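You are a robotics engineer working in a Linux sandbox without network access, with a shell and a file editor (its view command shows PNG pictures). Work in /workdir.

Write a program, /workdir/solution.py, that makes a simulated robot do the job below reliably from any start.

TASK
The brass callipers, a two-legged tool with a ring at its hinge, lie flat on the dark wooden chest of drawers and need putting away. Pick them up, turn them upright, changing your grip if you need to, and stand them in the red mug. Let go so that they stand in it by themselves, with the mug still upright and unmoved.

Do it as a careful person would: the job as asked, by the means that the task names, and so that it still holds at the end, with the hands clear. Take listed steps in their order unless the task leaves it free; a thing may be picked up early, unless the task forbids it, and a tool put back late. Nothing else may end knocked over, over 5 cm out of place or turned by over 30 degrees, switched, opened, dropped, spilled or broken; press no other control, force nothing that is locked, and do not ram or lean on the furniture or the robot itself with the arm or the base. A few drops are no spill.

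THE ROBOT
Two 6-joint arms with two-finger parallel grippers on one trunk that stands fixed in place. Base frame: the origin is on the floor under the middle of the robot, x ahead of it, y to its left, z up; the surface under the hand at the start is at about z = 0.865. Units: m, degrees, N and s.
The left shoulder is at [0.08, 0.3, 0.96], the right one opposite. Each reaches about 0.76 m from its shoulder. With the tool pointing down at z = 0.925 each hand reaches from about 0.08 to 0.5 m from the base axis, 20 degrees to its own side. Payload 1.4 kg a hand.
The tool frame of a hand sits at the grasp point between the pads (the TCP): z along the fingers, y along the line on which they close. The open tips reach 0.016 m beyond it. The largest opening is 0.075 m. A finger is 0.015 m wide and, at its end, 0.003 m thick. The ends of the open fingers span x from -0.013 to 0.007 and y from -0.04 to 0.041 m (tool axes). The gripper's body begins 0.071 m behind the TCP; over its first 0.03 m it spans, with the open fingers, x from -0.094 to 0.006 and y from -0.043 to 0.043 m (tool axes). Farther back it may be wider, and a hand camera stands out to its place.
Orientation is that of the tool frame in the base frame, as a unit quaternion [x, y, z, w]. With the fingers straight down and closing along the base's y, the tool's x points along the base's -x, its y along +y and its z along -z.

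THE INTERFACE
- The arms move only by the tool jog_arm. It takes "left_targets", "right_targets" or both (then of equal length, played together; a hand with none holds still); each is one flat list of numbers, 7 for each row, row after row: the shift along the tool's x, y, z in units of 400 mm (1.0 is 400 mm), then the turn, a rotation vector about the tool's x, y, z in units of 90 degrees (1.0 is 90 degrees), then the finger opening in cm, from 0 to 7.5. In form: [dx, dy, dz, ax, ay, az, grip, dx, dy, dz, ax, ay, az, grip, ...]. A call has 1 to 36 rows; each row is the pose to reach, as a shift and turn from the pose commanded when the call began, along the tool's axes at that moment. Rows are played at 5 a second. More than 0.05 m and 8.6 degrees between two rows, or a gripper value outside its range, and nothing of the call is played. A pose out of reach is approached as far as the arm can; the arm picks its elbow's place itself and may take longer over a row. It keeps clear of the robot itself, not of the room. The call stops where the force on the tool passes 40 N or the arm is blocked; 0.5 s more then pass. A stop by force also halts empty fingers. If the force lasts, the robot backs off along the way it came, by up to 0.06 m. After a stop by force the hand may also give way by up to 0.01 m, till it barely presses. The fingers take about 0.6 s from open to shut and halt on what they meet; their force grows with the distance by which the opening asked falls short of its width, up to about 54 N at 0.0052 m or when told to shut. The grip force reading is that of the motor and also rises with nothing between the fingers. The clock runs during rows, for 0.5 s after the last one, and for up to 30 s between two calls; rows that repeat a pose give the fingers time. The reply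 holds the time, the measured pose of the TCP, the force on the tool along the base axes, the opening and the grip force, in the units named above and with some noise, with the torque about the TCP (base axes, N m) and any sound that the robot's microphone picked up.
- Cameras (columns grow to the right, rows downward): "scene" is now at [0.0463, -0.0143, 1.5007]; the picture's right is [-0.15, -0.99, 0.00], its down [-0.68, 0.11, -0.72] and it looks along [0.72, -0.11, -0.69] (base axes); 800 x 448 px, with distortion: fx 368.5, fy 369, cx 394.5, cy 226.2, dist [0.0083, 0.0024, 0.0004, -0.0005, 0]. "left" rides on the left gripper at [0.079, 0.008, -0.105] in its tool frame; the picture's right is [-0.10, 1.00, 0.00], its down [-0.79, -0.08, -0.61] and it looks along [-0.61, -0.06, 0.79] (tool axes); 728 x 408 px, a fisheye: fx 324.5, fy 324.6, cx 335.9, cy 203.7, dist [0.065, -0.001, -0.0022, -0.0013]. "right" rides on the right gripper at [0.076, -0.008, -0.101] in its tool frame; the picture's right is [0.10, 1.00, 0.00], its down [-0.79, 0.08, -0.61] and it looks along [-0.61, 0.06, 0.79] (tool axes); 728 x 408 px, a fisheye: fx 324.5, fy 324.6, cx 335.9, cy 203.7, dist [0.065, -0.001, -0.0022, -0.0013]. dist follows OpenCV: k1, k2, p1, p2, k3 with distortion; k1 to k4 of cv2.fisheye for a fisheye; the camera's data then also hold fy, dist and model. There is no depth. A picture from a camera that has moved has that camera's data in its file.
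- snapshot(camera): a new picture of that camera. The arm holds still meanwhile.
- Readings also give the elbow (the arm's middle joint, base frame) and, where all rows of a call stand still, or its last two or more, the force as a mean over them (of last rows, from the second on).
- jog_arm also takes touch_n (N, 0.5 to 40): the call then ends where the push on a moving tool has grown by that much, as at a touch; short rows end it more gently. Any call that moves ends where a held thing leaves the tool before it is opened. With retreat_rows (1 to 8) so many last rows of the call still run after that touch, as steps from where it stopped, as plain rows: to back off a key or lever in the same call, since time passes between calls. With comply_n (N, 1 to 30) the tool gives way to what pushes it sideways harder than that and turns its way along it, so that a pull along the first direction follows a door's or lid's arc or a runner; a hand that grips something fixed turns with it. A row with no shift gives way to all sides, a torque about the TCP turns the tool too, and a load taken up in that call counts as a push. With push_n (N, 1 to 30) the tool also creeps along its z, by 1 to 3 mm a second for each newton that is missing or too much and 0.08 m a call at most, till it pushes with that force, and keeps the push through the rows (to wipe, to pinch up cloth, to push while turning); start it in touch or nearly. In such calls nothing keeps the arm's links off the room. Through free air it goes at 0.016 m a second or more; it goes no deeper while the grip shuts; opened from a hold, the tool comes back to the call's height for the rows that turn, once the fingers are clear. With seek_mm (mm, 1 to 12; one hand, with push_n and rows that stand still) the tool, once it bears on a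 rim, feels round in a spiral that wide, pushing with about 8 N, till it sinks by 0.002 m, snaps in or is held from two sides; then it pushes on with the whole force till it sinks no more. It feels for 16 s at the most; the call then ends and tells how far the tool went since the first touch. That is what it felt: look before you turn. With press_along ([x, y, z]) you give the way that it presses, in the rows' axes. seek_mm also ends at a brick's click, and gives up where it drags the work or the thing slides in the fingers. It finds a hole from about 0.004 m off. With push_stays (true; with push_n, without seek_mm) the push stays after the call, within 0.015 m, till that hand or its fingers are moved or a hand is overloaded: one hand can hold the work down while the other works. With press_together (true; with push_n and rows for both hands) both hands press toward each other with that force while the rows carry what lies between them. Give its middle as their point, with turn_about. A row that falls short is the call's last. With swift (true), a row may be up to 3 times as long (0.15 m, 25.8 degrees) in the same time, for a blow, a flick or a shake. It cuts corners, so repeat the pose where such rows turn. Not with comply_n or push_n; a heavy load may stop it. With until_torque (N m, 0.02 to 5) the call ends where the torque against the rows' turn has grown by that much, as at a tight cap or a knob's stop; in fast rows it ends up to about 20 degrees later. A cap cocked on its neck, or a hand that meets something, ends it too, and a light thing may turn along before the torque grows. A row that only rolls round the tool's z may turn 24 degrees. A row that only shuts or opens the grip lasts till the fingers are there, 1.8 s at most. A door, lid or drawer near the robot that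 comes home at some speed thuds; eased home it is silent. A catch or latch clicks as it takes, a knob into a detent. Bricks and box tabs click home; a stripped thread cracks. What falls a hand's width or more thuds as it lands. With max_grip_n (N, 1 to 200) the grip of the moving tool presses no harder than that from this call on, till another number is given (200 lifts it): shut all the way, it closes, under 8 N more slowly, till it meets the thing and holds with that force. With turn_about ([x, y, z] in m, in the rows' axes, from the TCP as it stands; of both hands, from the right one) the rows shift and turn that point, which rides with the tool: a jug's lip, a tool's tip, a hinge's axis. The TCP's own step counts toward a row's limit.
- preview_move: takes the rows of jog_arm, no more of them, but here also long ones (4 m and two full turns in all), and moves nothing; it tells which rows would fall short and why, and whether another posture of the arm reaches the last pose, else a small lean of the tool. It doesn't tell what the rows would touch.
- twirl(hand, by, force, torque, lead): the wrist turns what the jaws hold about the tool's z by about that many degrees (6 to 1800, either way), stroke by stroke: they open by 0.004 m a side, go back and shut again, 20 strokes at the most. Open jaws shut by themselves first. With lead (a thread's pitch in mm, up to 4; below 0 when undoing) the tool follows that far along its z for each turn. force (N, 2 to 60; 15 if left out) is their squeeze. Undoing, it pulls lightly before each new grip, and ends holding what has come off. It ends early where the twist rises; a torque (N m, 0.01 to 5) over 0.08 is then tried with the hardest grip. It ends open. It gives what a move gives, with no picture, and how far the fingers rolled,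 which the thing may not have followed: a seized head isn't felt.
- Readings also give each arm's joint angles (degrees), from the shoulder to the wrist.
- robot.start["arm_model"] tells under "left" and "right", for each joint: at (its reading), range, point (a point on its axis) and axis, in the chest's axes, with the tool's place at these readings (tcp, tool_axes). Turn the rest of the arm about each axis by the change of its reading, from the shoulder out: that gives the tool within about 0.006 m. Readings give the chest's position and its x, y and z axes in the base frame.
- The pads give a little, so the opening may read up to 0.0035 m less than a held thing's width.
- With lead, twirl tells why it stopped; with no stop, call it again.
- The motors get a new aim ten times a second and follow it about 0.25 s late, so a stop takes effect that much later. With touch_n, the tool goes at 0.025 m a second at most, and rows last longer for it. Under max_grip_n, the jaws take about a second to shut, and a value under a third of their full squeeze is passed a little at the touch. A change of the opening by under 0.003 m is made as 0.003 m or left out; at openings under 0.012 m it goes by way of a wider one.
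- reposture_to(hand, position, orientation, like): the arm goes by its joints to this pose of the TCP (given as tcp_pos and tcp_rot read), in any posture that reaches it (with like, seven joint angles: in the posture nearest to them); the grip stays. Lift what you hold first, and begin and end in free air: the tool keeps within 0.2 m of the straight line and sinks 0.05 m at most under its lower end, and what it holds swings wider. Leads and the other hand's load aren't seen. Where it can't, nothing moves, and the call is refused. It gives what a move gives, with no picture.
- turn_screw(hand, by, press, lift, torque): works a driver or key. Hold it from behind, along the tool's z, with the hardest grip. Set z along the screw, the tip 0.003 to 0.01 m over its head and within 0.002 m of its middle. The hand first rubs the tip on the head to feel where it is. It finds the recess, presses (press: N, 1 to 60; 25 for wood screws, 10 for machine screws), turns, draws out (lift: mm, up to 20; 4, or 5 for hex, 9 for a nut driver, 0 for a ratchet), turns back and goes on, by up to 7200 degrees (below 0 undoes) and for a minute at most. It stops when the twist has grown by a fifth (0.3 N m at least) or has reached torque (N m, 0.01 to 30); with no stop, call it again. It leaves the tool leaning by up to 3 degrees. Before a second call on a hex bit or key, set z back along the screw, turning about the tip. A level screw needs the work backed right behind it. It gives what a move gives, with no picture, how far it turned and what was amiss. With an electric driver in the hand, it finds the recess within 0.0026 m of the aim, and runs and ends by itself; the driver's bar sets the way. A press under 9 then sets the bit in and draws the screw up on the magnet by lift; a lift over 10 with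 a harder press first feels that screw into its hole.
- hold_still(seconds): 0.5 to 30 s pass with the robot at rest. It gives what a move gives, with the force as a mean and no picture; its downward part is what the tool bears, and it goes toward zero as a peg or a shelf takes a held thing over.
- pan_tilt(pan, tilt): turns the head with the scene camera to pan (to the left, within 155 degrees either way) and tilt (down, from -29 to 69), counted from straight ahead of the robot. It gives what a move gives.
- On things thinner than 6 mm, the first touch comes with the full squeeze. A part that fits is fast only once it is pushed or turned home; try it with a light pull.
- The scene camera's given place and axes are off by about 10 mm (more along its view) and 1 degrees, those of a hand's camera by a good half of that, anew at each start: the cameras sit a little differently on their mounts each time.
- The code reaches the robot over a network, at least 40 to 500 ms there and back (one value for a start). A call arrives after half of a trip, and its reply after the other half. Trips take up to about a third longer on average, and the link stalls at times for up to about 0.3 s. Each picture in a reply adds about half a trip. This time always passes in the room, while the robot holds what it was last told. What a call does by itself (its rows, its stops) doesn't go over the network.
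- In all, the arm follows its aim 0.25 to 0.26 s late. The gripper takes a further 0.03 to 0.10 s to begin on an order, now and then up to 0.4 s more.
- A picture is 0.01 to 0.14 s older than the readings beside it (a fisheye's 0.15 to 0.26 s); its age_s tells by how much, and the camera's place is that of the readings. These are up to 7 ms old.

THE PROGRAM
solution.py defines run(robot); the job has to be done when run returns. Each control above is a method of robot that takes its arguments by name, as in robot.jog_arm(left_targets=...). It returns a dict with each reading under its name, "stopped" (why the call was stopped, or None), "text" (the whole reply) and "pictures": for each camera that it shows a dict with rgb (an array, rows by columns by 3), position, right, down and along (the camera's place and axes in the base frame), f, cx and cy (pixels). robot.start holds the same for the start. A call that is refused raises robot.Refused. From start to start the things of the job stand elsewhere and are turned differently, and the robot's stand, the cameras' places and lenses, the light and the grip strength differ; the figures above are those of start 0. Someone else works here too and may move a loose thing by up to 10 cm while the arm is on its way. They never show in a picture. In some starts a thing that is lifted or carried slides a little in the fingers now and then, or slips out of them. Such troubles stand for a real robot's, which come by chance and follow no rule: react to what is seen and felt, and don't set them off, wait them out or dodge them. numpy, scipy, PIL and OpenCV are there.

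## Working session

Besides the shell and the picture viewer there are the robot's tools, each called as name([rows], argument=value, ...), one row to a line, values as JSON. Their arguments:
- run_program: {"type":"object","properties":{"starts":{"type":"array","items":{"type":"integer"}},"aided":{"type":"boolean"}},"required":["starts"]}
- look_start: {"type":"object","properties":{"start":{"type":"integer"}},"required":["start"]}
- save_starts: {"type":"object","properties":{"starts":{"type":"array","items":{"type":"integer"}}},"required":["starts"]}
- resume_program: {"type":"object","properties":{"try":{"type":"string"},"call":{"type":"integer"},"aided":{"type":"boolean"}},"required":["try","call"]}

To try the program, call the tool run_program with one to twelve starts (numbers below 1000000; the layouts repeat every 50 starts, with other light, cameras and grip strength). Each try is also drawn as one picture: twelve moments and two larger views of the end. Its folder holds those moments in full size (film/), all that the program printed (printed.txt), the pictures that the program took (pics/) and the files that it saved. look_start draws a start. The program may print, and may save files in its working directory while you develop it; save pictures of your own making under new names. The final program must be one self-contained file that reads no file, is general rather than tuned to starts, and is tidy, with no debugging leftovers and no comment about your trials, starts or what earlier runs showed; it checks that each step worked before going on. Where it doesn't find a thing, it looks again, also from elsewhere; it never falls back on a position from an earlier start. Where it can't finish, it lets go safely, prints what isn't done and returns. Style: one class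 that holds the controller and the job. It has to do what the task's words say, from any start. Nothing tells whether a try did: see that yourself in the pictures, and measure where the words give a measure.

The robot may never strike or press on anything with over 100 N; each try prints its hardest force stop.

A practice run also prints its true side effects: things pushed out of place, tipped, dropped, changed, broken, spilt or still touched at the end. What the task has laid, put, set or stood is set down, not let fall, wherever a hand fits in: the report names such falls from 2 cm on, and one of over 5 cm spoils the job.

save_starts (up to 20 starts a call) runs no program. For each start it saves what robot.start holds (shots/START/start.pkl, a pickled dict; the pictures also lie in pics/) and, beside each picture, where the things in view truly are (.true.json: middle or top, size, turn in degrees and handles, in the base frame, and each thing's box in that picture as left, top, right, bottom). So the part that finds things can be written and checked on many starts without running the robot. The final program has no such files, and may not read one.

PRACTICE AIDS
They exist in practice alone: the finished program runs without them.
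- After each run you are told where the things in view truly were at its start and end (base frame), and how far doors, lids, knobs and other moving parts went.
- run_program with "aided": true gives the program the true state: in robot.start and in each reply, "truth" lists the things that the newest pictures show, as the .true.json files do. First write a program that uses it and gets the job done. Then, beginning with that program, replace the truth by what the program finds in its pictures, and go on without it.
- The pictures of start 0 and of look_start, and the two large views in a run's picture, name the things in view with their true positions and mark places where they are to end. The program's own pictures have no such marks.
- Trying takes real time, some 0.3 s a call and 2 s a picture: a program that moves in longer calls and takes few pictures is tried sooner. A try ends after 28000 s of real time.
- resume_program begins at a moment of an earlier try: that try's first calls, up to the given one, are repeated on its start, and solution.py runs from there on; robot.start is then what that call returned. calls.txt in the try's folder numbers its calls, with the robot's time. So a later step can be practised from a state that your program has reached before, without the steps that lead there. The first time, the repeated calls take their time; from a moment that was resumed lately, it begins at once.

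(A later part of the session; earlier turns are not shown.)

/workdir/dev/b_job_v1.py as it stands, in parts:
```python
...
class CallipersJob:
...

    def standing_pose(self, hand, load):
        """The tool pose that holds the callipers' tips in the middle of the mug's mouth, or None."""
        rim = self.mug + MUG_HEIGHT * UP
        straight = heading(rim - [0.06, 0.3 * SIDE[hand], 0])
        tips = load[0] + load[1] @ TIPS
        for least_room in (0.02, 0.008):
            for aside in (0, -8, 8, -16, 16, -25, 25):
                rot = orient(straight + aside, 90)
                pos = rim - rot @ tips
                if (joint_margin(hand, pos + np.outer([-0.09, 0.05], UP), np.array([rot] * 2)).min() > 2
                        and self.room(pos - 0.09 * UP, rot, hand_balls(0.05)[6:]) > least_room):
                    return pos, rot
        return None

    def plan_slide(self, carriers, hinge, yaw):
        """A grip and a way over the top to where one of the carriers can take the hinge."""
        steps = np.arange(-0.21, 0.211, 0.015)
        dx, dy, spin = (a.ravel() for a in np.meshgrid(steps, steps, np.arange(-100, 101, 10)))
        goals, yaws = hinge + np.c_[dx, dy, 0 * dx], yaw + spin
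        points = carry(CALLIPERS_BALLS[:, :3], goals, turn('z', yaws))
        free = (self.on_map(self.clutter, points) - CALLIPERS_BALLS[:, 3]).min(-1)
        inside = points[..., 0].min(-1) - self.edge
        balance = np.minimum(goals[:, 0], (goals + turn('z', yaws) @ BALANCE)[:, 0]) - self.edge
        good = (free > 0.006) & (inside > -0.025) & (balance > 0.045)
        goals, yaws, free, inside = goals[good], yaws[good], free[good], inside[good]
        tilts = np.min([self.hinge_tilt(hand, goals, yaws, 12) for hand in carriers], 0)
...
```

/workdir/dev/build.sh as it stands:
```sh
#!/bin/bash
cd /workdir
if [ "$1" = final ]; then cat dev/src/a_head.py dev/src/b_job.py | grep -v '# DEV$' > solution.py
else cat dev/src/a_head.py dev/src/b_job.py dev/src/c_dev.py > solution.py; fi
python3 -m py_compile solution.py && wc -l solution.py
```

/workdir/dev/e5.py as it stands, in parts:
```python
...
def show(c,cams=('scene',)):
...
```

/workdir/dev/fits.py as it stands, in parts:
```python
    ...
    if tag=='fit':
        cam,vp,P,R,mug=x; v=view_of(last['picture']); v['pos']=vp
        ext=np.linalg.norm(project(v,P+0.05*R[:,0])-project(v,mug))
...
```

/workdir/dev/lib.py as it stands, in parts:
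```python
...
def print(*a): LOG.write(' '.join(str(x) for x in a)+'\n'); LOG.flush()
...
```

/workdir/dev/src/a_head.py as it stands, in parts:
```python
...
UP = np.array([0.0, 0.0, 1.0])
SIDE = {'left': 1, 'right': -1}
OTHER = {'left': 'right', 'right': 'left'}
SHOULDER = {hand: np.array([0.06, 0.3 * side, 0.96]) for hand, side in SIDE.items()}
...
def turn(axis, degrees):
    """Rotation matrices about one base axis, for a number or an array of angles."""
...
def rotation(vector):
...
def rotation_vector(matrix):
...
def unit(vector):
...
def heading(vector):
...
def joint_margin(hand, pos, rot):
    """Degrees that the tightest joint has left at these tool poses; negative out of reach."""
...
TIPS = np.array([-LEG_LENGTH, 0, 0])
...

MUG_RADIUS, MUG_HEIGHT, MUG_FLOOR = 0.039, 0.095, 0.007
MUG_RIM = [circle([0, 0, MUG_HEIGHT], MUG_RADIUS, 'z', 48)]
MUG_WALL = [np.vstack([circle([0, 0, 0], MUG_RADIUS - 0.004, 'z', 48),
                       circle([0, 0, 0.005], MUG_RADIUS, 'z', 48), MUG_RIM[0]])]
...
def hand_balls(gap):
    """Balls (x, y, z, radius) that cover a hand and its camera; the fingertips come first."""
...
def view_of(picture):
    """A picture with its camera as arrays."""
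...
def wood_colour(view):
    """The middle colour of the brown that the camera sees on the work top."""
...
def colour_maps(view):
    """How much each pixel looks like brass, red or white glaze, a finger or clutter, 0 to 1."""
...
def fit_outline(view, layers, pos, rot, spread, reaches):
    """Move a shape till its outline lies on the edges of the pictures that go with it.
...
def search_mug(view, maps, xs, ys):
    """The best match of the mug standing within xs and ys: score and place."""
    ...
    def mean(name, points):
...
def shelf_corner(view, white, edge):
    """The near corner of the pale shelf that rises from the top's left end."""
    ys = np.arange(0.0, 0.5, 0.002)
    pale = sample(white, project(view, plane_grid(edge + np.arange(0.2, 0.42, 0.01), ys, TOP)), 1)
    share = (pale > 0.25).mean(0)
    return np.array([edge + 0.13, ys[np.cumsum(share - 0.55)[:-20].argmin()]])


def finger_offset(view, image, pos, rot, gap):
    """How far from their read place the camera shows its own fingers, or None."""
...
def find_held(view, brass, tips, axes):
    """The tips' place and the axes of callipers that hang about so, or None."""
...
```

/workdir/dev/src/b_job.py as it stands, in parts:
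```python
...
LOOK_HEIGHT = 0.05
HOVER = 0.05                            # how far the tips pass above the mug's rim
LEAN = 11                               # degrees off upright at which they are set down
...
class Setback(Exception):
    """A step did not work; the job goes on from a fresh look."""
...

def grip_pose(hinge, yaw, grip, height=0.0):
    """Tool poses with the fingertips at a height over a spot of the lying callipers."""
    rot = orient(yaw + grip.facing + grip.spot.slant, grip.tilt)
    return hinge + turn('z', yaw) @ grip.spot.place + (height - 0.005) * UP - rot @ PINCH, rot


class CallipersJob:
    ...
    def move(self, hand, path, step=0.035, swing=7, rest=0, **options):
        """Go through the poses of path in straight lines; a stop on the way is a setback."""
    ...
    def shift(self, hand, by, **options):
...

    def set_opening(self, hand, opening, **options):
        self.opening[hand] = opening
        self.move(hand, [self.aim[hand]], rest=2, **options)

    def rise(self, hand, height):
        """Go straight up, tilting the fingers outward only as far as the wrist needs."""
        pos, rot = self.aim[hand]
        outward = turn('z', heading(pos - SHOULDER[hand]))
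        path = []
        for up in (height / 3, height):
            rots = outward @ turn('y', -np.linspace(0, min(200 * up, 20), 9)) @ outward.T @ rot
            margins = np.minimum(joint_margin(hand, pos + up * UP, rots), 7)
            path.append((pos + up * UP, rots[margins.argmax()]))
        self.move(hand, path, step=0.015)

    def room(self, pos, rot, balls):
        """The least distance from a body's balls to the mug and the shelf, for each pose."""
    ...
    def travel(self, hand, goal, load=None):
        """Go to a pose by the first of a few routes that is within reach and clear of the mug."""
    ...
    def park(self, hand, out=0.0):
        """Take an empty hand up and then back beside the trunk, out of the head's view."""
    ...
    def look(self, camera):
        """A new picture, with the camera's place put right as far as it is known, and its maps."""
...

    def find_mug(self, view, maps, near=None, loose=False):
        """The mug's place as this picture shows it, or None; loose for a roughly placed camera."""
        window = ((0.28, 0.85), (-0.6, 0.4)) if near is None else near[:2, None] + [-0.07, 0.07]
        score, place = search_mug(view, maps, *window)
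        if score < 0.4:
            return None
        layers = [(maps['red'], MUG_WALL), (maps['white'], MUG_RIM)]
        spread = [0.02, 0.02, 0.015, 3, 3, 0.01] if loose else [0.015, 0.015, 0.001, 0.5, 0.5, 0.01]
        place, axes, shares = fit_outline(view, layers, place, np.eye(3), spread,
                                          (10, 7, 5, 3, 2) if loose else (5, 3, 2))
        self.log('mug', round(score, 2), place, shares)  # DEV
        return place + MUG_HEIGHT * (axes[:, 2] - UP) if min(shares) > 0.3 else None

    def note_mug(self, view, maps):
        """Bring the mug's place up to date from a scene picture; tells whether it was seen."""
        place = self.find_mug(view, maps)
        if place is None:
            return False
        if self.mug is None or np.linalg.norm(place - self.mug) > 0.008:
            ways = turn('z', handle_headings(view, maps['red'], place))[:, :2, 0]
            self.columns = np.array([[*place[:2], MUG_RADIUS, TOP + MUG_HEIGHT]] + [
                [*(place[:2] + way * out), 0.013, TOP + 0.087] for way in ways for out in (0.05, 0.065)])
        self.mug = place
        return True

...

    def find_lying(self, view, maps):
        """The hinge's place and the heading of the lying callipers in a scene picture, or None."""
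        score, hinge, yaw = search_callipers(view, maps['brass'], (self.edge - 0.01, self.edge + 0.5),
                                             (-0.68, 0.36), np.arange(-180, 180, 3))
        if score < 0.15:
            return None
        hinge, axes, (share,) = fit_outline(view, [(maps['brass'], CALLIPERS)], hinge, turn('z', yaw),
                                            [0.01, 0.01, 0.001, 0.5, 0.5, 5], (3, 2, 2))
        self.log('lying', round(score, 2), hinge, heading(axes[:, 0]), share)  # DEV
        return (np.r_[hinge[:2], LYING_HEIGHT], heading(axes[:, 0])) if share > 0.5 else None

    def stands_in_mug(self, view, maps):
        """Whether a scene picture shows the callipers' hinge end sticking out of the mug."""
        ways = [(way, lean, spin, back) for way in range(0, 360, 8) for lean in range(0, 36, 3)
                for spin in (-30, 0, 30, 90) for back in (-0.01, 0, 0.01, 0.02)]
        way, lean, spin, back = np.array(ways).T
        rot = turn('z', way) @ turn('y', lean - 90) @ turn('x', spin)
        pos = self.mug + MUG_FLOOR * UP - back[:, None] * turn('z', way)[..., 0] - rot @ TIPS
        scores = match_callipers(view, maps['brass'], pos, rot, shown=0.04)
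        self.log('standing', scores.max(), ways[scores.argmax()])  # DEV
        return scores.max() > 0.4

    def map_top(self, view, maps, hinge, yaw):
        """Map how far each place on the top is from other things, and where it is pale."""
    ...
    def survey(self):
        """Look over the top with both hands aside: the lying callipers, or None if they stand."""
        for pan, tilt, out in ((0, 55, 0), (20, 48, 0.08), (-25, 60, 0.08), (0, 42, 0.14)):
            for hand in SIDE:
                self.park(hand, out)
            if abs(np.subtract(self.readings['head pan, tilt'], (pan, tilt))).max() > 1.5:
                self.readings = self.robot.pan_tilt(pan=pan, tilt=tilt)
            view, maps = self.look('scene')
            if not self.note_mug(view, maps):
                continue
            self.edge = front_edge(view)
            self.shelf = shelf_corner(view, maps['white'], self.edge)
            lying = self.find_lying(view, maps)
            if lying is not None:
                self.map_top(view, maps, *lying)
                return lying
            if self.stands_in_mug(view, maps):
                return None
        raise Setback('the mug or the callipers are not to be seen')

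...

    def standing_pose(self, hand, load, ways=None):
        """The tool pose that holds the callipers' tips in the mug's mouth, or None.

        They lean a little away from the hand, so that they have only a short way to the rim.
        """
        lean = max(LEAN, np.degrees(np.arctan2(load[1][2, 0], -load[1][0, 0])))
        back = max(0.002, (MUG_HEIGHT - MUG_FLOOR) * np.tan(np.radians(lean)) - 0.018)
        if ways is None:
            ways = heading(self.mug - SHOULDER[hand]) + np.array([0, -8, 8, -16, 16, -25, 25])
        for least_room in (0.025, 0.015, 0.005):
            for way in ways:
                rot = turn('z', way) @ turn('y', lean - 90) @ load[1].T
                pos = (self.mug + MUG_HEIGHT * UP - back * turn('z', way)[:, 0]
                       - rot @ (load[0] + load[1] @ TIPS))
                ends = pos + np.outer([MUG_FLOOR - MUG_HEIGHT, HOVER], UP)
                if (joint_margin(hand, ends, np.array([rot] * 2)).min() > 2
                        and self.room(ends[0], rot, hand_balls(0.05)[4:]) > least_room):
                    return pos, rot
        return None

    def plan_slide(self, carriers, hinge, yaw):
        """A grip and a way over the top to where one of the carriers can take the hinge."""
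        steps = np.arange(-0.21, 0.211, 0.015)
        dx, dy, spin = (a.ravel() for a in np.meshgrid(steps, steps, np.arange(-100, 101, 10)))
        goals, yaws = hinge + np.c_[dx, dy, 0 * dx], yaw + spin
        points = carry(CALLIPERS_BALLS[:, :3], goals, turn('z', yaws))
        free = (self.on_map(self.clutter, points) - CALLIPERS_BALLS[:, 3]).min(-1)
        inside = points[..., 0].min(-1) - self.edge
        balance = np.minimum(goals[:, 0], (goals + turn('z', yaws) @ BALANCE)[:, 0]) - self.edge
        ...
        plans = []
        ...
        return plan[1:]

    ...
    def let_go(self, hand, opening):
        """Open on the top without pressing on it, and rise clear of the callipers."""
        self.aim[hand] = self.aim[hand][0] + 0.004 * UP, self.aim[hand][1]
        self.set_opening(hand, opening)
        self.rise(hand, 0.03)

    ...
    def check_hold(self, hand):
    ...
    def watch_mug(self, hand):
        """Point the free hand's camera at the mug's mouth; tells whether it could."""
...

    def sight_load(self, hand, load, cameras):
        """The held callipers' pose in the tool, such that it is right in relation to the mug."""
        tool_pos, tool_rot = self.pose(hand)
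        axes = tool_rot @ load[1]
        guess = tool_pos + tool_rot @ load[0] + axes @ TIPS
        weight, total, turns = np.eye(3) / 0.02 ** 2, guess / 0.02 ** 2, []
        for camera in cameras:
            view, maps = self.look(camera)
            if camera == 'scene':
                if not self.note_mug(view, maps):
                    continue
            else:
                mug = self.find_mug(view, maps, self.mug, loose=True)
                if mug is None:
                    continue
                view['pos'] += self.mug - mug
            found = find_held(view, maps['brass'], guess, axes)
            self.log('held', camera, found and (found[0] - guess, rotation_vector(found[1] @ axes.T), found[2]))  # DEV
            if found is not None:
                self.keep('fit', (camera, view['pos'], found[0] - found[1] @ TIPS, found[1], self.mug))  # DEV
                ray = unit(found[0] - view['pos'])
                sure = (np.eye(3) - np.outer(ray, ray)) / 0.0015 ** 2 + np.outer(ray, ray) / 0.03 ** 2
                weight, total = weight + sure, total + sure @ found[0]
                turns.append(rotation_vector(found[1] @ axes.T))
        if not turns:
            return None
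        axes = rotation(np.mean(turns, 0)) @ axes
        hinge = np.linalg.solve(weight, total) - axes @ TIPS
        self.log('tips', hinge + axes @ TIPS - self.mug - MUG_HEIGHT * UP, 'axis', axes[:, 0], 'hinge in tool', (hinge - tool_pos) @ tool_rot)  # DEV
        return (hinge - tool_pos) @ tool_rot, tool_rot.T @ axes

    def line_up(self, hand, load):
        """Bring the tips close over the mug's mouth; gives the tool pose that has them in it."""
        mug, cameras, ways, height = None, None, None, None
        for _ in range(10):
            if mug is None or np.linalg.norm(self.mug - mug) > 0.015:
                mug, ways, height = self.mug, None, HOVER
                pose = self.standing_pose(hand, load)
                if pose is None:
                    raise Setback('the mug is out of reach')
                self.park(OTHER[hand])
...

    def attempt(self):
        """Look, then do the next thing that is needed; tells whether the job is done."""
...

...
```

```bash
cd /workdir; cat > dev/ed.py <<'E'
class Ed:
    def __init__(s,f): s.f='/workdir/dev/src/'+f; s.s=open(s.f).read()
    def sub(s,a,b):
        assert s.s.count(a)==1,(s.s.count(a),a); s.s=s.s.replace(a,b)
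    def block(s,start,end,new):
        i=s.s.index(start); j=s.s.index(end,i) if end else len(s.s); s.s=s.s[:i]+new+s.s[j:]
    def save(s): open(s.f,'w').write(s.s)
E
python3 - <<'E'
import sys; sys.path.insert(0,'dev')
from ed import Ed
e=Ed('b_job.py')
e.block("    def set_opening","    def rise",'''    def steer(self, hand, place, within=None):
        """Go to a place from where the tool really is, then make up for its lag sideways."""
        rot = self.aim[hand][1]
        for _ in range(4):
            self.aim[hand] = self.pose(hand)[0], rot
            self.move(hand, [(place, rot)], step=0.008)
            pos = self.pose(hand)[0]
            if within is None or abs((place - pos) @ rot[:, 1]) < within:
                return
            place = pos + rot[:, 1] * ((place - pos) @ rot[:, 1])

    def set_opening(self, hand, opening, **options):
        self.opening[hand] = opening
        self.move(hand, [self.aim[hand]], rest=2, **options)

''')
e.block("    def find_mug","    def note_mug",'''    def find_mug(self, view, maps, near=None):
        """The middle of the mug's mouth and its axes as this picture shows them, or None."""
        if near is None:
            window, spread = ((0.28, 0.85), (-0.6, 0.4)), [0.015, 0.015, 0.001, 0.5, 0.5, 0.01]
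        else:
            window, spread = near[:2, None] + [-0.07, 0.07], [0.02, 0.02, 0.015, 4, 4, 0.01]
        score, place = search_mug(view, maps, *window)
        if score < 0.4:
            return None
        layers = [(maps['red'], MUG_WALL), (maps['white'], MUG_RIM)]
        place, axes, shares = fit_outline(view, layers, place, np.eye(3), spread,
                                          (5, 3, 2) if near is None else (10, 7, 5, 3, 2))
        self.log('mug', round(score, 2), place, rotation_vector(axes), shares)  # DEV
        return (place + MUG_HEIGHT * axes[:, 2], axes) if min(shares) > 0.3 else None

''')
e.sub('''        place = self.find_mug(view, maps)
        if place is None:
            return False
''','''        found = self.find_mug(view, maps)
        if found is None:
            return False
        place = found[0] - MUG_HEIGHT * UP
''')
e.block("    def standing_pose","    def plan_slide",'''    def standing_pose(self, hand, load):
        """The tool pose that holds the callipers' tips in the mug's mouth, or None.

        They lean a little away from the hand, so that they have only a short way to the rim.
        """
        lean = max(LEAN, np.degrees(np.arctan2(load[1][2, 0], -load[1][0, 0])))
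        asides = np.array([0, 8, -8, 16, -16, 25, 35, 45, -25]) * -SIDE[hand]
        for least_room in (0.025, 0.015, 0.005):
            for way in heading(self.mug - SHOULDER[hand]) + asides:
                axes = turn('z', way) @ turn('y', lean - 90)
                rot = axes @ load[1].T
                pos = self.entry(axes) - rot @ (load[0] + load[1] @ TIPS)
                ends = pos + np.outer([-MUG_DEPTH, HOVER + 0.025], UP)
                if (joint_margin(hand, ends, np.array([rot] * 2)).min() > 2
                        and self.room(ends[0], rot, hand_balls(0.05)[4:]) > least_room):
                    return pos, rot
        return None

    def entry(self, axes):
        """Where the tips are to enter the mouth so that the legs end just short of the rim."""
        ahead = unit(np.cross(axes[:, 1], UP))
        slope = axes[:, 0] @ ahead / axes[2, 0]
        return self.mug + MUG_HEIGHT * UP + np.clip(0.021 - MUG_DEPTH * slope, -0.013, 0.005) * ahead

''')
e.block("    def sight_load","    def attempt",'''    def sight_load(self, hand, load, cameras):
        """The held callipers' pose in the tool as the cameras show it against the mug, or None."""
        tool_pos, tool_rot = self.pose(hand)
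        axes = tool_rot @ load[1]
        guess = tool_pos + tool_rot @ load[0] + axes @ TIPS
        tips, spine = [(guess, np.eye(3) / 0.015)], [(axes[:, 0], np.eye(3) / 0.08)]
        for camera in cameras:
            view, maps = self.look(camera)
            if camera == 'scene':
                if not self.note_mug(view, maps):
                    continue
            else:
                mug = self.find_mug(view, maps, self.mug)
                if mug is None:
                    continue
                view['pos'] = self.mug + MUG_HEIGHT * UP + (view['pos'] - mug[0]) @ mug[1]
                view['rot'] = mug[1].T @ view['rot']
            found = find_held(view, maps['brass'], guess, axes)
            self.log('held', camera, found and (found[0] - guess, rotation_vector(found[1] @ axes.T), found[2]))  # DEV
            if found is not None:
                self.keep('fit', (camera, view['pos'], view['rot'], found[0] - found[1] @ TIPS, found[1], self.mug))  # DEV
                ray = found[0] - view['pos']
                across = unit(np.cross(ray, found[1][:, 0]))
                pixel = np.linalg.norm(ray) / view['focal'][0]
                tips.append((found[0], np.array([across / 0.6, np.cross(unit(ray), across) / 2.5]) / pixel))
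                spine.append((found[1][:, 0], across[None] / 0.02))
        if len(tips) == 1:
            return None
        axes = rotation(np.degrees(np.cross(axes[:, 0], unit(blend(spine))))) @ axes
        hinge = blend(tips) - axes @ TIPS
        self.log('tips', hinge + axes @ TIPS - self.mug - MUG_HEIGHT * UP, 'axis', axes[:, 0], 'hinge in tool', (hinge - tool_pos) @ tool_rot)  # DEV
        return (hinge - tool_pos) @ tool_rot, tool_rot.T @ axes

    def hover(self, hand, load):
        """Turn the callipers upright over the mug; gives the cameras that can see them there."""
        pose = self.standing_pose(hand, load)
        if pose is None:
            raise Setback('the mug is out of reach')
        self.park(OTHER[hand])
        self.travel(hand, (pose[0] + (HOVER + 0.025) * UP, pose[1]), load)
        self.check_hold(hand)
        self.shift(hand, -0.025 * UP, step=0.01)
        return ['scene'] + [OTHER[hand]] * self.watch_mug(OTHER[hand])

    def line_up(self, hand, load):
        """Bring the tips close over the mug's mouth; gives the tool's place with them in it."""
        cameras, mug = self.hover(hand, load), self.mug
        for _ in range(10):
            sighted = self.sight_load(hand, load, cameras)
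            if np.linalg.norm(self.mug - mug) > 0.015:
                cameras, mug = self.hover(hand, load), self.mug
                continue
            if sighted is None:
                raise Setback('the callipers are not to be seen over the mug')
            pos, rot = self.pose(hand)
            axes = rot @ sighted[1]
            if abs(axes[2, 1]) > 0.14 or not 0 < axes[2, 2] * -1 < 0.38:
                load = sighted
                cameras = self.hover(hand, load)
                continue
            miss = pos + rot @ sighted[0] + axes @ TIPS - self.entry(axes)
            self.log('aim', miss @ turn('z', heading(axes[:, 1]) - 90))  # DEV
            if np.linalg.norm(miss[:2]) < 0.005 and abs(miss @ axes[:, 1] - miss[2] * axes[2, 1]) < 0.002 and miss[2] < 0.03:
                return pos - miss
            self.steer(hand, pos - miss + np.clip(miss[2] - 0.002, 0.014, 0.024) * UP, 0.0012)
            self.check_hold(hand)
        raise Setback('the tips could not be brought over the mug')

    def stand(self, hand, load):
        """Turn the callipers upright, lower them to the mug's floor and leave them there."""
        mouth = self.line_up(hand, load)
        for down in (-0.008, 0.012, 0.04, MUG_DEPTH - 0.014):
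            self.steer(hand, mouth - down * UP)
            self.check_hold(hand)
            if self.pose(hand)[0][2] > mouth[2] - down + 0.012:
                raise Setback('the callipers did not go into the mug')
        for _ in range(8):
            height = self.pose(hand)[0][2]
            self.shift(hand, -0.004 * UP, rest=1)
            if height - self.pose(hand)[0][2] < 0.0012:
                break
        else:
            raise Setback('the tips did not meet the floor of the mug')
        self.log('floor', height - mouth[2] + MUG_DEPTH)  # DEV
        self.check_hold(hand)
        self.look('scene'); self.look(OTHER[hand])  # DEV
        self.shift(hand, 0.004 * UP)
        self.set_opening(hand, 0.05, max_grip_n=200)
        self.look(OTHER[hand])  # DEV
        self.shift(hand, 0.015 * UP - 0.08 * unit(self.aim[hand][1][:, 2] * [1, 1, 0]), step=0.015)

''')
e.sub('''        self.aim[hand] = self.aim[hand][0] + 0.004 * UP, self.aim[hand][1]
        self.set_opening(hand, opening)
''','''        self.shift(hand, 0.7 * (self.pose(hand)[0] - self.aim[hand][0]))
        self.set_opening(hand, opening)
''')
e.sub("def grip_pose(",'''def blend(sightings):
    """The vector that best fits these (vector, rows that weigh its error) pairs."""
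    return np.linalg.lstsq(np.vstack([rows for _, rows in sightings]),
                           np.hstack([rows @ vector for vector, rows in sightings]), rcond=None)[0]


def grip_pose(''')
e.sub("self.mug + MUG_FLOOR * UP - back","self.mug + (MUG_HEIGHT - MUG_DEPTH) * UP - back")
e.sub("HOVER = 0.05 ","HOVER = 0.045")
e.sub('''            lying = self.find_lying(view, maps)
            if lying is not None:
                self.map_top(view, maps, *lying)
                return lying
            if self.stands_in_mug(view, maps):
                return None
''','''            self.log('edge', self.edge, 'shelf', self.shelf)  # DEV
            standing = self.stands_in_mug(view, maps)
            lying = self.find_lying(view, maps, 0.75 if standing else 0.5)
            if lying is not None:
                self.map_top(view, maps, *lying)
                return lying
            if standing:
                return None
''')
e.sub("def find_lying(self, view, maps):","def find_lying(self, view, maps, least=0.5):")
e.sub("heading(axes[:, 0])) if share > 0.5 else None","heading(axes[:, 0])) if share > least else None")
e.save()
e=Ed('a_head.py')
e.sub("MUG_RADIUS, MUG_HEIGHT, MUG_FLOOR = 0.039, 0.095, 0.007","MUG_RADIUS, MUG_HEIGHT, MUG_DEPTH = 0.039, 0.095, 0.088")
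e.sub('''    share = (pale > 0.25).mean(0)
    return np.array([edge + 0.13, ys[np.cumsum(share - 0.55)[:-20].argmin()]])
''','''    covered = np.convolve((pale > 0.25).mean(0) > 0.55, np.ones(15), 'valid') == 15
    return np.array([edge + 0.13, ys[covered.argmax() if covered.any() else -1]])
''')
e.save()
E
sed -i "s/cam,vp,P,R,mug=x; v=view_of(last\['picture'\]); v\['pos'\]=vp/cam,vp,vr,P,R,mug=x; v=view_of(last['picture']); v['pos']=vp; v['rot']=vr/" dev/fits.py; dev/build.sh
cat > dev/show.sh <<'E'
#!/bin/bash
# usage: show.sh NNN  [grep pattern]
for d in /workdir/runs/$1*; do echo "== $d"; grep -E "${2:-SETBACK|^plan|^agree|^miss|^tips|^aim|^floor|^standing|^lying|^edge|^cpu|Error}" $d/log.txt | cut -c1-${3:-170}; done
E
chmod +x dev/show.sh
```

```text
1140 solution.py
```

run_program(starts=[0,2,4,8], aided=true)

```text
start 0: the program ran to its end; ended at 561 s after 401 calls; force stops 0; side effects: none; picture: runs/011_start0/film.png
truly, at the start (base frame, m): brass map callipers middle [0.523, -0.02, 0.872], turned -90.0 degrees; red mug top [0.493, 0.105, 0.872], turned -166.0 degrees; magnifying glass middle [0.44, -0.22, 0.874], turned -90.0 degrees; wax tin middle [0.43, -0.42, 0.876], turned -90.0 degrees; plan chest paper drawer middle [0.478, -0.19, 0.754], slid to 0.0 (shut 0.0, open 0.344); mug middle [0.476, 0.101, 0.912], turned -166.0 degrees; book middle [0.552, 0.403, 0.9], turned -90.0 degrees; duster middle [0.43, -0.55, 0.88]; book middle [0.556, 0.432, 0.901], turned -90.0 degrees; polishing pad middle [0.58, -0.42, 0.88]; book middle [0.58, 0.463, 0.918], turned -90.0 degrees; book middle [0.562, 0.493, 0.911], turned -90.0 degrees; plan chest prints drawer middle [0.478, -0.19, 0.632], slid to 0.0 (shut 0.0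, open 0.344); book middle [0.557, 0.547, 0.893], turned -90.0 degrees; book middle [0.585, 0.519, 0.914], turned -90.0 degrees; book middle [0.56, 0.573, 0.891], turned -90.0 degrees
truly, at the end (base frame, m): brass map callipers middle [0.455, -0.026, 0.87], turned -77.0 degrees; red mug top [0.493, 0.105, 0.872], turned -166.0 degrees; mug middle [0.476, 0.101, 0.912], turned -166.0 degrees; plan chest paper drawer middle [0.478, -0.19, 0.754], slid to 0.0 (shut 0.0, open 0.344); magnifying glass middle [0.44, -0.22, 0.874], turned -90.0 degrees; pressing felt middle [0.681, 0.098, 0.868], its own corners [[0.578, 0.232, 0.868], [0.574, -0.025, 0.868], [0.776, -0.032, 0.868], [0.781, 0.224, 0.868]], 100% lying open; thread drawer middle [0.676, -0.169, 1.071], slid to 0.0 (shut 0.0, open 0.104); thread packet middle [0.7, -0.169, 1.067], turned -97.0 degrees; plan chest prints drawer middle [0.478, -0.19, 0.632], slid to 0.0 (shut 0.0, open 0.344); corners drawer middle [0.676, -0.169, 1.162], slid to -0.0 (shut 0.0, open 0.104); book middle [0.552, 0.403, 0.9], turned -90.0 degrees; book middle [0.559, 0.405, 1.27], turned -90.0 degrees; wax drawer middle [0.676, -0.3, 1.071], slid to -0.0 (shut 0.0, open 0.104); book middle [0.556, 0.432, 0.901], turned -90.0 degrees; wax packet middle [0.7, -0.3, 1.067], turned -91.0 degrees; book middle [0.577, 0.431, 1.272], turned -90.0 degrees
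truly, parts that move: plan chest paper drawer slides from 0 (shut) to 344 (open) mm: 0 at the start, 0 to 0 on the way, 0 at the end; plan chest prints drawer slides from 0 (shut) to 344 (open) mm: 0 at the start, 0 to 0 on the way, 0 at the end; thread drawer slides from 0 (shut) to 104 (open) mm: 0 at the start, 0 to 0 on the way, 0 at the end; corners drawer slides from 0 (shut) to 104 (open) mm: -0 at the start, -0 to -0 on the way, -0 at the end; wax drawer slides from 0 (shut) to 104 (open) mm: -0 at the start, -0 to -0 on the way, -0 at the end
Setback: the callipers are not where they were seen
Setback: the tips could not be brought over the mug
Setback: the tips could not be brought over the mug
Setback: the tips could not be brought over the mug
Setback: the tips could not be brought over the mug
Not done: the callipers do not stand in the mug.

start 2: the program ran to its end; ended at 882 s after 523 calls; force stops 0; side effects: none; picture: runs/011_start2/film.png
truly, at the start (base frame, m): brass map callipers middle [0.573, -0.12, 0.872], turned -90.0 degrees; red mug top [0.504, -0.022, 0.872], turned -7.0 degrees; magnifying glass middle [0.49, -0.32, 0.874], turned -90.0 degrees; plan chest paper drawer middle [0.528, -0.29, 0.754], slid to 0.0 (shut 0.0, open 0.344); book middle [0.602, 0.303, 0.9], turned -90.0 degrees; book middle [0.606, 0.332, 0.901], turned -90.0 degrees; wax tin middle [0.48, -0.52, 0.876], turned -90.0 degrees; book middle [0.612, 0.393, 0.911], turned -90.0 degrees; book middle [0.63, 0.363, 0.918], turned -90.0 degrees; book middle [0.607, 0.447, 0.893], turned -90.0 degrees; book middle [0.635, 0.419, 0.914], turned -90.0 degrees; book middle [0.61, 0.473, 0.891], turned -90.0 degrees; plan chest prints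 drawer middle [0.528, -0.29, 0.632], slid to 0.0 (shut 0.0, open 0.344); book middle [0.625, 0.491, 0.911], turned -90.0 degrees; mug middle [0.522, -0.024, 0.912], turned -7.0 degrees; book middle [0.613, 0.507, 0.901], turned -90.0 degrees
truly, at the end (base frame, m): brass map callipers middle [0.473, -0.159, 0.87], turned -90.0 degrees; red mug top [0.504, -0.022, 0.872], turned -7.0 degrees; mug middle [0.522, -0.024, 0.912], turned -7.0 degrees; magnifying glass middle [0.49, -0.32, 0.874], turned -90.0 degrees; plan chest paper drawer middle [0.528, -0.29, 0.754], slid to 0.0 (shut 0.0, open 0.344); pressing felt middle [0.731, -0.002, 0.868], its own corners [[0.628, 0.132, 0.868], [0.624, -0.125, 0.868], [0.826, -0.132, 0.868], [0.831, 0.124, 0.868]], 100% lying open; thread drawer middle [0.726, -0.269, 1.071], slid to 0.0 (shut 0.0, open 0.104); thread packet middle [0.75, -0.269, 1.067], turned -97.0 degrees; plan chest prints drawer middle [0.528, -0.29, 0.632], slid to 0.0 (shut 0.0, open 0.344); book middle [0.609, 0.305, 1.27], turned -90.0 degrees; corners drawer middle [0.726, -0.269, 1.162], slid to -0.0 (shut 0.0, open 0.104); book middle [0.602, 0.303, 0.9], turned -90.0 degrees; book middle [0.627, 0.331, 1.272], turned -90.0 degrees; wax drawer middle [0.726, -0.4, 1.071], slid to -0.0 (shut 0.0, open 0.104); wax tin middle [0.48, -0.52, 0.876], turned -90.0 degrees; book middle [0.612, 0.363, 1.258], turned -90.0 degrees
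truly, parts that move: plan chest paper drawer slides from 0 (shut) to 344 (open) mm: 0 at the start, 0 to 0 on the way, 0 at the end; plan chest prints drawer slides from 0 (shut) to 344 (open) mm: 0 at the start, 0 to 0 on the way, 0 at the end; thread drawer slides from 0 (shut) to 104 (open) mm: 0 at the start, 0 to 0 on the way, 0 at the end; wax drawer slides from 0 (shut) to 104 (open) mm: -0 at the start, -0 to -0 on the way, -0 at the end; corners drawer slides from 0 (shut) to 104 (open) mm: -0 at the start, -0 to -0 on the way, -0 at the end; chalk drawer slides from 0 (shut) to 104 (open) mm: -0 at the start, -0 to -0 on the way, -0 at the end
Setback: the tips could not be brought over the mug
Setback: the tips could not be brought over the mug
Setback: the tips could not be brought over the mug
Setback: the tips could not be brought over the mug
Setback: the tips could not be brought over the mug
Not done: the callipers do not stand in the mug.

start 4: the program ran to its end; ended at 64 s after 31 calls; force stops 0; side effects: none; picture: runs/011_start4/film.png
truly, at the start (base frame, m): brass map callipers middle [0.623, -0.02, 0.872], turned -90.0 degrees; red mug top [0.487, 0.204, 0.872], turned -129.0 degrees; magnifying glass middle [0.54, -0.22, 0.874], turned -90.0 degrees; wax tin middle [0.53, -0.42, 0.876], turned -90.0 degrees; mug middle [0.476, 0.19, 0.912], turned -129.0 degrees; plan chest paper drawer middle [0.578, -0.19, 0.754], slid to 0.0 (shut 0.0, open 0.344); duster middle [0.53, -0.55, 0.88]; polishing pad middle [0.68, -0.42, 0.88]; plan chest prints drawer middle [0.578, -0.19, 0.632], slid to 0.0 (shut 0.0, open 0.344); book middle [0.652, 0.403, 0.9], turned -90.0 degrees; book middle [0.656, 0.432,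 0.901], turned -90.0 degrees; book middle [0.662, 0.493, 0.911], turned -90.0 degrees; book middle [0.68, 0.463, 0.918], turned -90.0 degrees; wax drawer middle [0.776, -0.3, 1.071], slid to -0.0 (shut 0.0, open 0.104); book middle [0.657, 0.547, 0.893], turned -90.0 degrees; plan chest railways drawer middle [0.578, -0.19, 0.51], slid to 0.0 (shut 0.0, open 0.344)
truly, at the end (base frame, m): brass map callipers middle [0.484, -0.035, 0.87], turned -151.0 degrees; red mug top [0.487, 0.204, 0.872], turned -129.0 degrees; mug middle [0.476, 0.19, 0.912], turned -129.0 degrees; wax tin middle [0.53, -0.42, 0.876], turned -90.0 degrees; magnifying glass middle [0.54, -0.22, 0.874], turned -90.0 degrees; duster middle [0.53, -0.55, 0.88]; book middle [0.652, 0.403, 0.9], turned -90.0 degrees; book middle [0.656, 0.432, 0.901], turned -90.0 degrees; plan chest paper drawer middle [0.578, -0.19, 0.754], slid to 0.0 (shut 0.0, open 0.344); book middle [0.662, 0.493, 0.911], turned -90.0 degrees; polishing pad middle [0.68, -0.42, 0.88]; book middle [0.68, 0.463, 0.918], turned -90.0 degrees
truly, parts that move: plan chest paper drawer slides from 0 (shut) to 344 (open) mm: 0 at the start, 0 to 0 on the way, 0 at the end; plan chest prints drawer slides from 0 (shut) to 344 (open) mm: 0 at the start, 0 to 0 on the way, 0 at the end; wax drawer slides from 0 (shut) to 104 (open) mm: -0 at the start, -0 to -0 on the way, -0 at the end; plan chest railways drawer slides from 0 (shut) to 344 (open) mm: 0 at the start, 0 to 0 on the way, 0 at the end; thread drawer slides from 0 (shut) to 104 (open) mm: 0 at the start, 0 to 0 on the way, 0 at the end; cord drawer slides from 0 (shut) to 104 (open) mm: -0 at the start, -0 to -0 on the way, -0 at the end; screws drawer slides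 from 0 (shut) to 104 (open) mm: 0 at the start, 0 to 0 on the way, 0 at the end; corners drawer slides from 0 (shut) to 104 (open) mm: -0 at the start, -0 to -0 on the way, -0 at the end
Setback: the hand camera does not show the fingers clearly
Setback: no place from which the hand can look at the callipers
Setback: no place from which the hand can look at the callipers
Setback: no place from which the hand can look at the callipers
Setback: no place from which the hand can look at the callipers
Not done: the callipers do not stand in the mug.

start 8: the program ran to its end; ended at 14 s after 11 calls; force stops 0; side effects: none; picture: runs/011_start8/film.png
truly, at the start (base frame, m): brass map callipers middle [0.573, -0.02, 0.872], turned -90.0 degrees; red mug top [0.541, 0.143, 0.872], turned 102.0 degrees; magnifying glass middle [0.49, -0.22, 0.874], turned -90.0 degrees; wax tin middle [0.48, -0.42, 0.876], turned -90.0 degrees; plan chest paper drawer middle [0.528, -0.19, 0.754], slid to 0.0 (shut 0.0, open 0.344); polishing pad middle [0.63, -0.42, 0.88]; duster middle [0.48, -0.55, 0.88]; mug middle [0.537, 0.161, 0.912], turned 102.0 degrees; plan chest prints drawer middle [0.528, -0.19, 0.632], slid to 0.0 (shut 0.0, open 0.344); book middle [0.602, 0.403, 0.9], turned -90.0 degrees; book middle [0.606, 0.432, 0.901], turned -90.0 degrees; book middle [0.612, 0.493, 0.911], turned -90.0 degrees; book middle [0.63, 0.463, 0.918], turned -90.0 degrees; wax drawer middle [0.726, -0.3, 1.071], slid to -0.0 (shut 0.0, open 0.104); book middle [0.607, 0.547, 0.893], turned -90.0 degrees; cord drawer middle [0.726, -0.431, 1.071], slid to -0.0 (shut 0.0, open 0.104)
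truly, at the end (base frame, m): brass map callipers middle [0.573, -0.02, 0.872], turned -90.0 degrees; red mug top [0.541, 0.143, 0.872], turned 102.0 degrees; wax tin middle [0.48, -0.42, 0.876], turned -90.0 degrees; magnifying glass middle [0.49, -0.22, 0.874], turned -90.0 degrees; duster middle [0.48, -0.55, 0.88]; book middle [0.602, 0.403, 0.9], turned -90.0 degrees; mug middle [0.537, 0.161, 0.912], turned 102.0 degrees; book middle [0.606, 0.432, 0.901], turned -90.0 degrees; book middle [0.612, 0.493, 0.911], turned -90.0 degrees; book middle [0.63, 0.463, 0.918], turned -90.0 degrees; polishing pad middle [0.63, -0.42, 0.88]; plan chest paper drawer middle [0.528, -0.19, 0.754], slid to 0.0 (shut 0.0, open 0.344); book middle [0.607, 0.547, 0.893], turned -90.0 degrees; book middle [0.635, 0.519, 0.914], turned -90.0 degrees; book middle [0.61, 0.573, 0.891], turned -90.0 degrees; book middle [0.625, 0.591, 0.911], turned -90.0 degrees
truly, parts that move: plan chest paper drawer slides from 0 (shut) to 344 (open) mm: 0 at the start, 0 to 0 on the way, 0 at the end; plan chest prints drawer slides from 0 (shut) to 344 (open) mm: 0 at the start, 0 to 0 on the way, 0 at the end; wax drawer slides from 0 (shut) to 104 (open) mm: -0 at the start, -0 to -0 on the way, -0 at the end; cord drawer slides from 0 (shut) to 104 (open) mm: -0 at the start, -0 to -0 on the way, -0 at the end; thread drawer slides from 0 (shut) to 104 (open) mm: 0 at the start, 0 to 0 on the way, 0 at the end
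Setback: the mug is out of reach
Setback: the mug is out of reach
Setback: the mug is out of reach
Setback: the mug is out of reach
Setback: the mug is out of reach
Setback: the mug is out of reach
Not done: the callipers do not stand in the mug.
```

```bash
cd /workdir; dev/show.sh 011_start0 | head -24; dev/show.sh 011_start2 | head -12;  dev/show.sh 011_start4 'SETB|^plan|^edge|^lying|^mount|^inspect|^agree'; dev/show.sh 011_start8 | head -5; grep -n -B8 'not where' runs/011_start0/log.txt | cut -c1-170
```

```text
== /workdir/runs/011_start0
edge 0.306 shelf [0.436, 0.296]
standing 0.100 (88, 33, 30, 0.010)
lying 0.620 [0.5635, -0.0175, 0.87] 0.629 0.999
plan 1.251 (right, [-90.0, -20.0, 0.0]mm, 0, 10) [[0.5635, -0.0175, 0.87], [0.5635, -0.0175, 0.87], [0.4585, -0.0925, 0.87]] [0.6293, 0.6293] edge 0.306
agree [9.3, -0.1, -0.0]mm -0.260
edge 0.315 shelf [0.445, 0.296]
standing 0.097 (96, 24, 90, -0.010)
lying 0.620 [0.4788, -0.0873, 0.87] 0.032 1.000
SETBACK the callipers are not where they were seen
edge 0.315 shelf [0.445, 0.296]
standing 0.130 (272, 33, -30, 0.010)
lying 0.650 [0.5047, -0.0224, 0.87] 12.281 0.987
agree [-4.9, 1.8, -0.0]mm -0.339
miss [3.4, -0.1, -0.1]mm
tips [-3.5, 1.6, 35.8]mm axis [0.0102, 0.2798, 0.96] hinge in tool [1.9, 5.7, 16.8]mm
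tips [1.6, -7.6, 30.3]mm axis [0.0809, 0.283, 0.9557] hinge in tool [0.4, 4.6, 15.9]mm
tips [-0.3, -6.1, 30.2]mm axis [0.088, 0.2815, 0.9555] hinge in tool [-0.9, 4.8, 16.0]mm
tips [-0.9, -5.7, 31.3]mm axis [0.0933, 0.2731, 0.9575] hinge in tool [-0.8, 4.4, 15.6]mm
tips [-1.7, -7.3, 27.7]mm axis [0.0957, 0.2806, 0.955] hinge in tool [2.6, 3.5, 14.6]mm
tips [-2.1, -6.3, 30.0]mm axis [0.0886, 0.2827, 0.9551] hinge in tool [3.9, 4.2, 14.7]mm
tips [-1.5, -5.4, 30.5]mm axis [0.0685, 0.279, 0.9578] hinge in tool [5.1, 6.6, 14.4]mm
tips [-3.1, -3.1, 41.1]mm axis [0.0998, 0.264, 0.9593] hinge in tool [2.0, 5.6, 15.9]mm
tips [-2.1, -4.8, 31.1]mm axis [0.081, 0.2736, 0.9584] hinge in tool [4.3, 6.3, 15.4]mm
== /workdir/runs/011_start2
edge 0.353 shelf [0.483, 0.198]
standing 0.150 (248, 33, 90, -0.010)
lying 0.540 [0.6068, -0.1166, 0.87] -0.766 0.993
plan 1.535 (right, [-90.0, -20.0, 0.0]mm, 0, 10) [[0.6068, -0.1166, 0.87], [0.6068, -0.1166, 0.87], [0.5018, -0.1766, 0.87]] [-0.7657, -0.7657] edge 0.353
agree [8.5, -6.1, -0.0]mm 0.381
edge 0.361 shelf [0.491, 0.192]
standing 0.091 (352, 33, 30, 0)
lying 0.550 [0.5167, -0.1776, 0.87] -0.389 0.978
agree [-1.7, -0.6, -0.0]mm -0.138
miss [7.8, -0.4, 1.1]mm
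miss [-2.4, 1.5, 0.3]mm
== /workdir/runs/011_start4
edge 0.393 shelf [0.523, 0.292]
lying 0.360 [0.6514, -0.0244, 0.87] -0.426 0.837
plan 3.026 (right, [-90.0, -20.0, 0.0]mm, 0, 26) [[0.6514, -0.0244, 0.87], [0.6514, -0.0244, 0.87], [0.4864, -0.0694, 0.87]] [-0.4, -60.4] edge 0.393
SETBACK the hand camera does not show the fingers clearly
edge 0.393 shelf [0.523, 0.292]
lying 0.360 [0.6521, -0.0243, 0.87] -0.270 0.831
plan 3.012 (right, [-90.0, -20.0, 0.0]mm, 0, 26) [[0.6521, -0.0243, 0.87], [0.6521, -0.0243, 0.87], [0.4871, -0.0693, 0.87]] [-0.3, -60.3] edge 0.393
mount [1.4, 1.3, -3.6]mm
inspect 0.670 [0.6632, -0.0194, 0.8749] [-1.4, -2.5, 0.4] 0.938
agree [11.1, 4.6, 0.0]mm 0.462
edge 0.404 shelf [0.534, 0.298]
lying 0.500 [0.5008, -0.0651, 0.87] -61.365 0.946
plan 2.361 (right, [-75.0, 17.5, 0.0]mm, 180, 30) [[0.5008, -0.0651, 0.87], [0.5008, -0.0651, 0.87], [0.4558, 0.0099, 0.87]] [-61.4, -131.4] edge 0.404
SETBACK no place from which the hand can look at the callipers
edge 0.404 shelf [0.534, 0.298]
lying 0.500 [0.501, -0.065, 0.87] -61.169 0.936
plan 2.361 (right, [-75.0, 17.5, 0.0]mm, 180, 30) [[0.501, -0.065, 0.87], [0.501, -0.065, 0.87], [0.456, 0.01, 0.87]] [-61.2, -131.2] edge 0.404
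SETBACK no place from which the hand can look at the callipers
edge 0.404 shelf [0.534, 0.296]
lying 0.490 [0.5006, -0.0644, 0.87] -61.187 0.937
plan 2.380 (right, [-75.0, 17.5, 0.0]mm, 180, 30) [[0.5006, -0.0644, 0.87], [0.5006, -0.0644, 0.87], [0.4556, 0.0106, 0.87]] [-61.2, -131.2] edge 0.404
SETBACK no place from which the hand can look at the callipers
edge 0.404 shelf [0.534, 0.298]
lying 0.490 [0.5009, -0.065, 0.87] -61.330 0.947
plan 2.361 (right, [-75.0, 17.5, 0.0]mm, 180, 30) [[0.5009, -0.065, 0.87], [0.5009, -0.065, 0.87], [0.4559, 0.01, 0.87]] [-61.3, -131.3] edge 0.404
SETBACK no place from which the hand can look at the callipers
== /workdir/runs/011_start8
edge 0.368 shelf [0.498, 0.004]
standing 0.133 (104, 21, 0, -0.010)
lying 0.520 [0.629, -0.0105, 0.87] 0.280 0.953
SETBACK the mug is out of reach
32-mug 0.900 [0.5, 0.1081, 0.865] [-0.0609, -0.1407, -0.0] (0.671, 1.000)
33-edge 0.315 shelf [0.445, 0.296]
34-standing 0.097 (96, 24, 90, -0.010)
35-lying 0.620 [0.4788, -0.0873, 0.87] 0.032 1.000
36-#23 t63 r (0.383, -0.087, 0.931) err (0.700, -3.600, -0.500) (0.100, 0.600, 0.200) F (-9.000, -4.400, -1.500) gap 45.8 
37-#24 snap scene ((0.457, -0.037, 0.870), -79.000, 90) (0.493, 0.105, 0.872)
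38-mug 0.910 [0.5001, 0.108, 0.865] [-0.0585, -0.1388, -0.0] (0.656, 1.000)
39-#25 snap right ((0.460, -0.031, 0.870), -78.000, 90) (0.493, 0.105, 0.872)
40:SETBACK the callipers are not where they were seen
```

```bash
cd /workdir; cat > dev/v9.py <<'E'
import sys,glob,pickle; sys.path.insert(0,'/workdir/dev')
from v2 import *
def snaps(run): return [x for t,x in pickle.load(open(sorted(glob.glob(f'/workdir/runs/{run}*'))[-1]+'/keep.pkl','rb')) if t=='snap']
if __name__=='__main__':
    a=snaps('011_start8')[0]; S=[s for s in snaps('011_start4') if s['camera']=='right']
    ims=[cv2.resize(a['picture']['rgb'],(728,408))]
    v=view_of(a['picture']); ims.append(cv2.resize((np.dstack([colour_maps(v)['white']]*3)*255).astype(np.uint8),(728,408)))
    v=view_of(S[0]['picture']); m=colour_maps(v); ims+= [S[0]['picture']['rgb'],(np.dstack([m['finger']]*3)*255).astype(np.uint8)]
    cv2.imwrite('/workdir/dev/z.png',np.vstack([np.hstack(ims[:2]),np.hstack(ims[2:])])[...,::-1])
    import a_head
    fo=a_head.fit_outline
    def spy(*a):
        r=fo(*a); print('share',r[2]); return r
    a_head.fit_outline=spy
    for s in S[:2]:
        v=view_of(s['picture']); m=colour_maps(v); st=s['state']
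        print(a_head.finger_offset(v,m['finger'],np.array(st['right_tcp_pos']),Rotation.from_quat(st['right_tcp_rot']).as_matrix(),st['right_finger_gap']),wood_colour(v))
E
python3 dev/v9.py
```

```text
share [np.float32(0.36156806)]
None [86.257645 56.047813 28.303257]
share [np.float32(0.535043)]
[-0.0030451   0.00129882  0.00230432] [99.3255   65.88667  36.366062]
```

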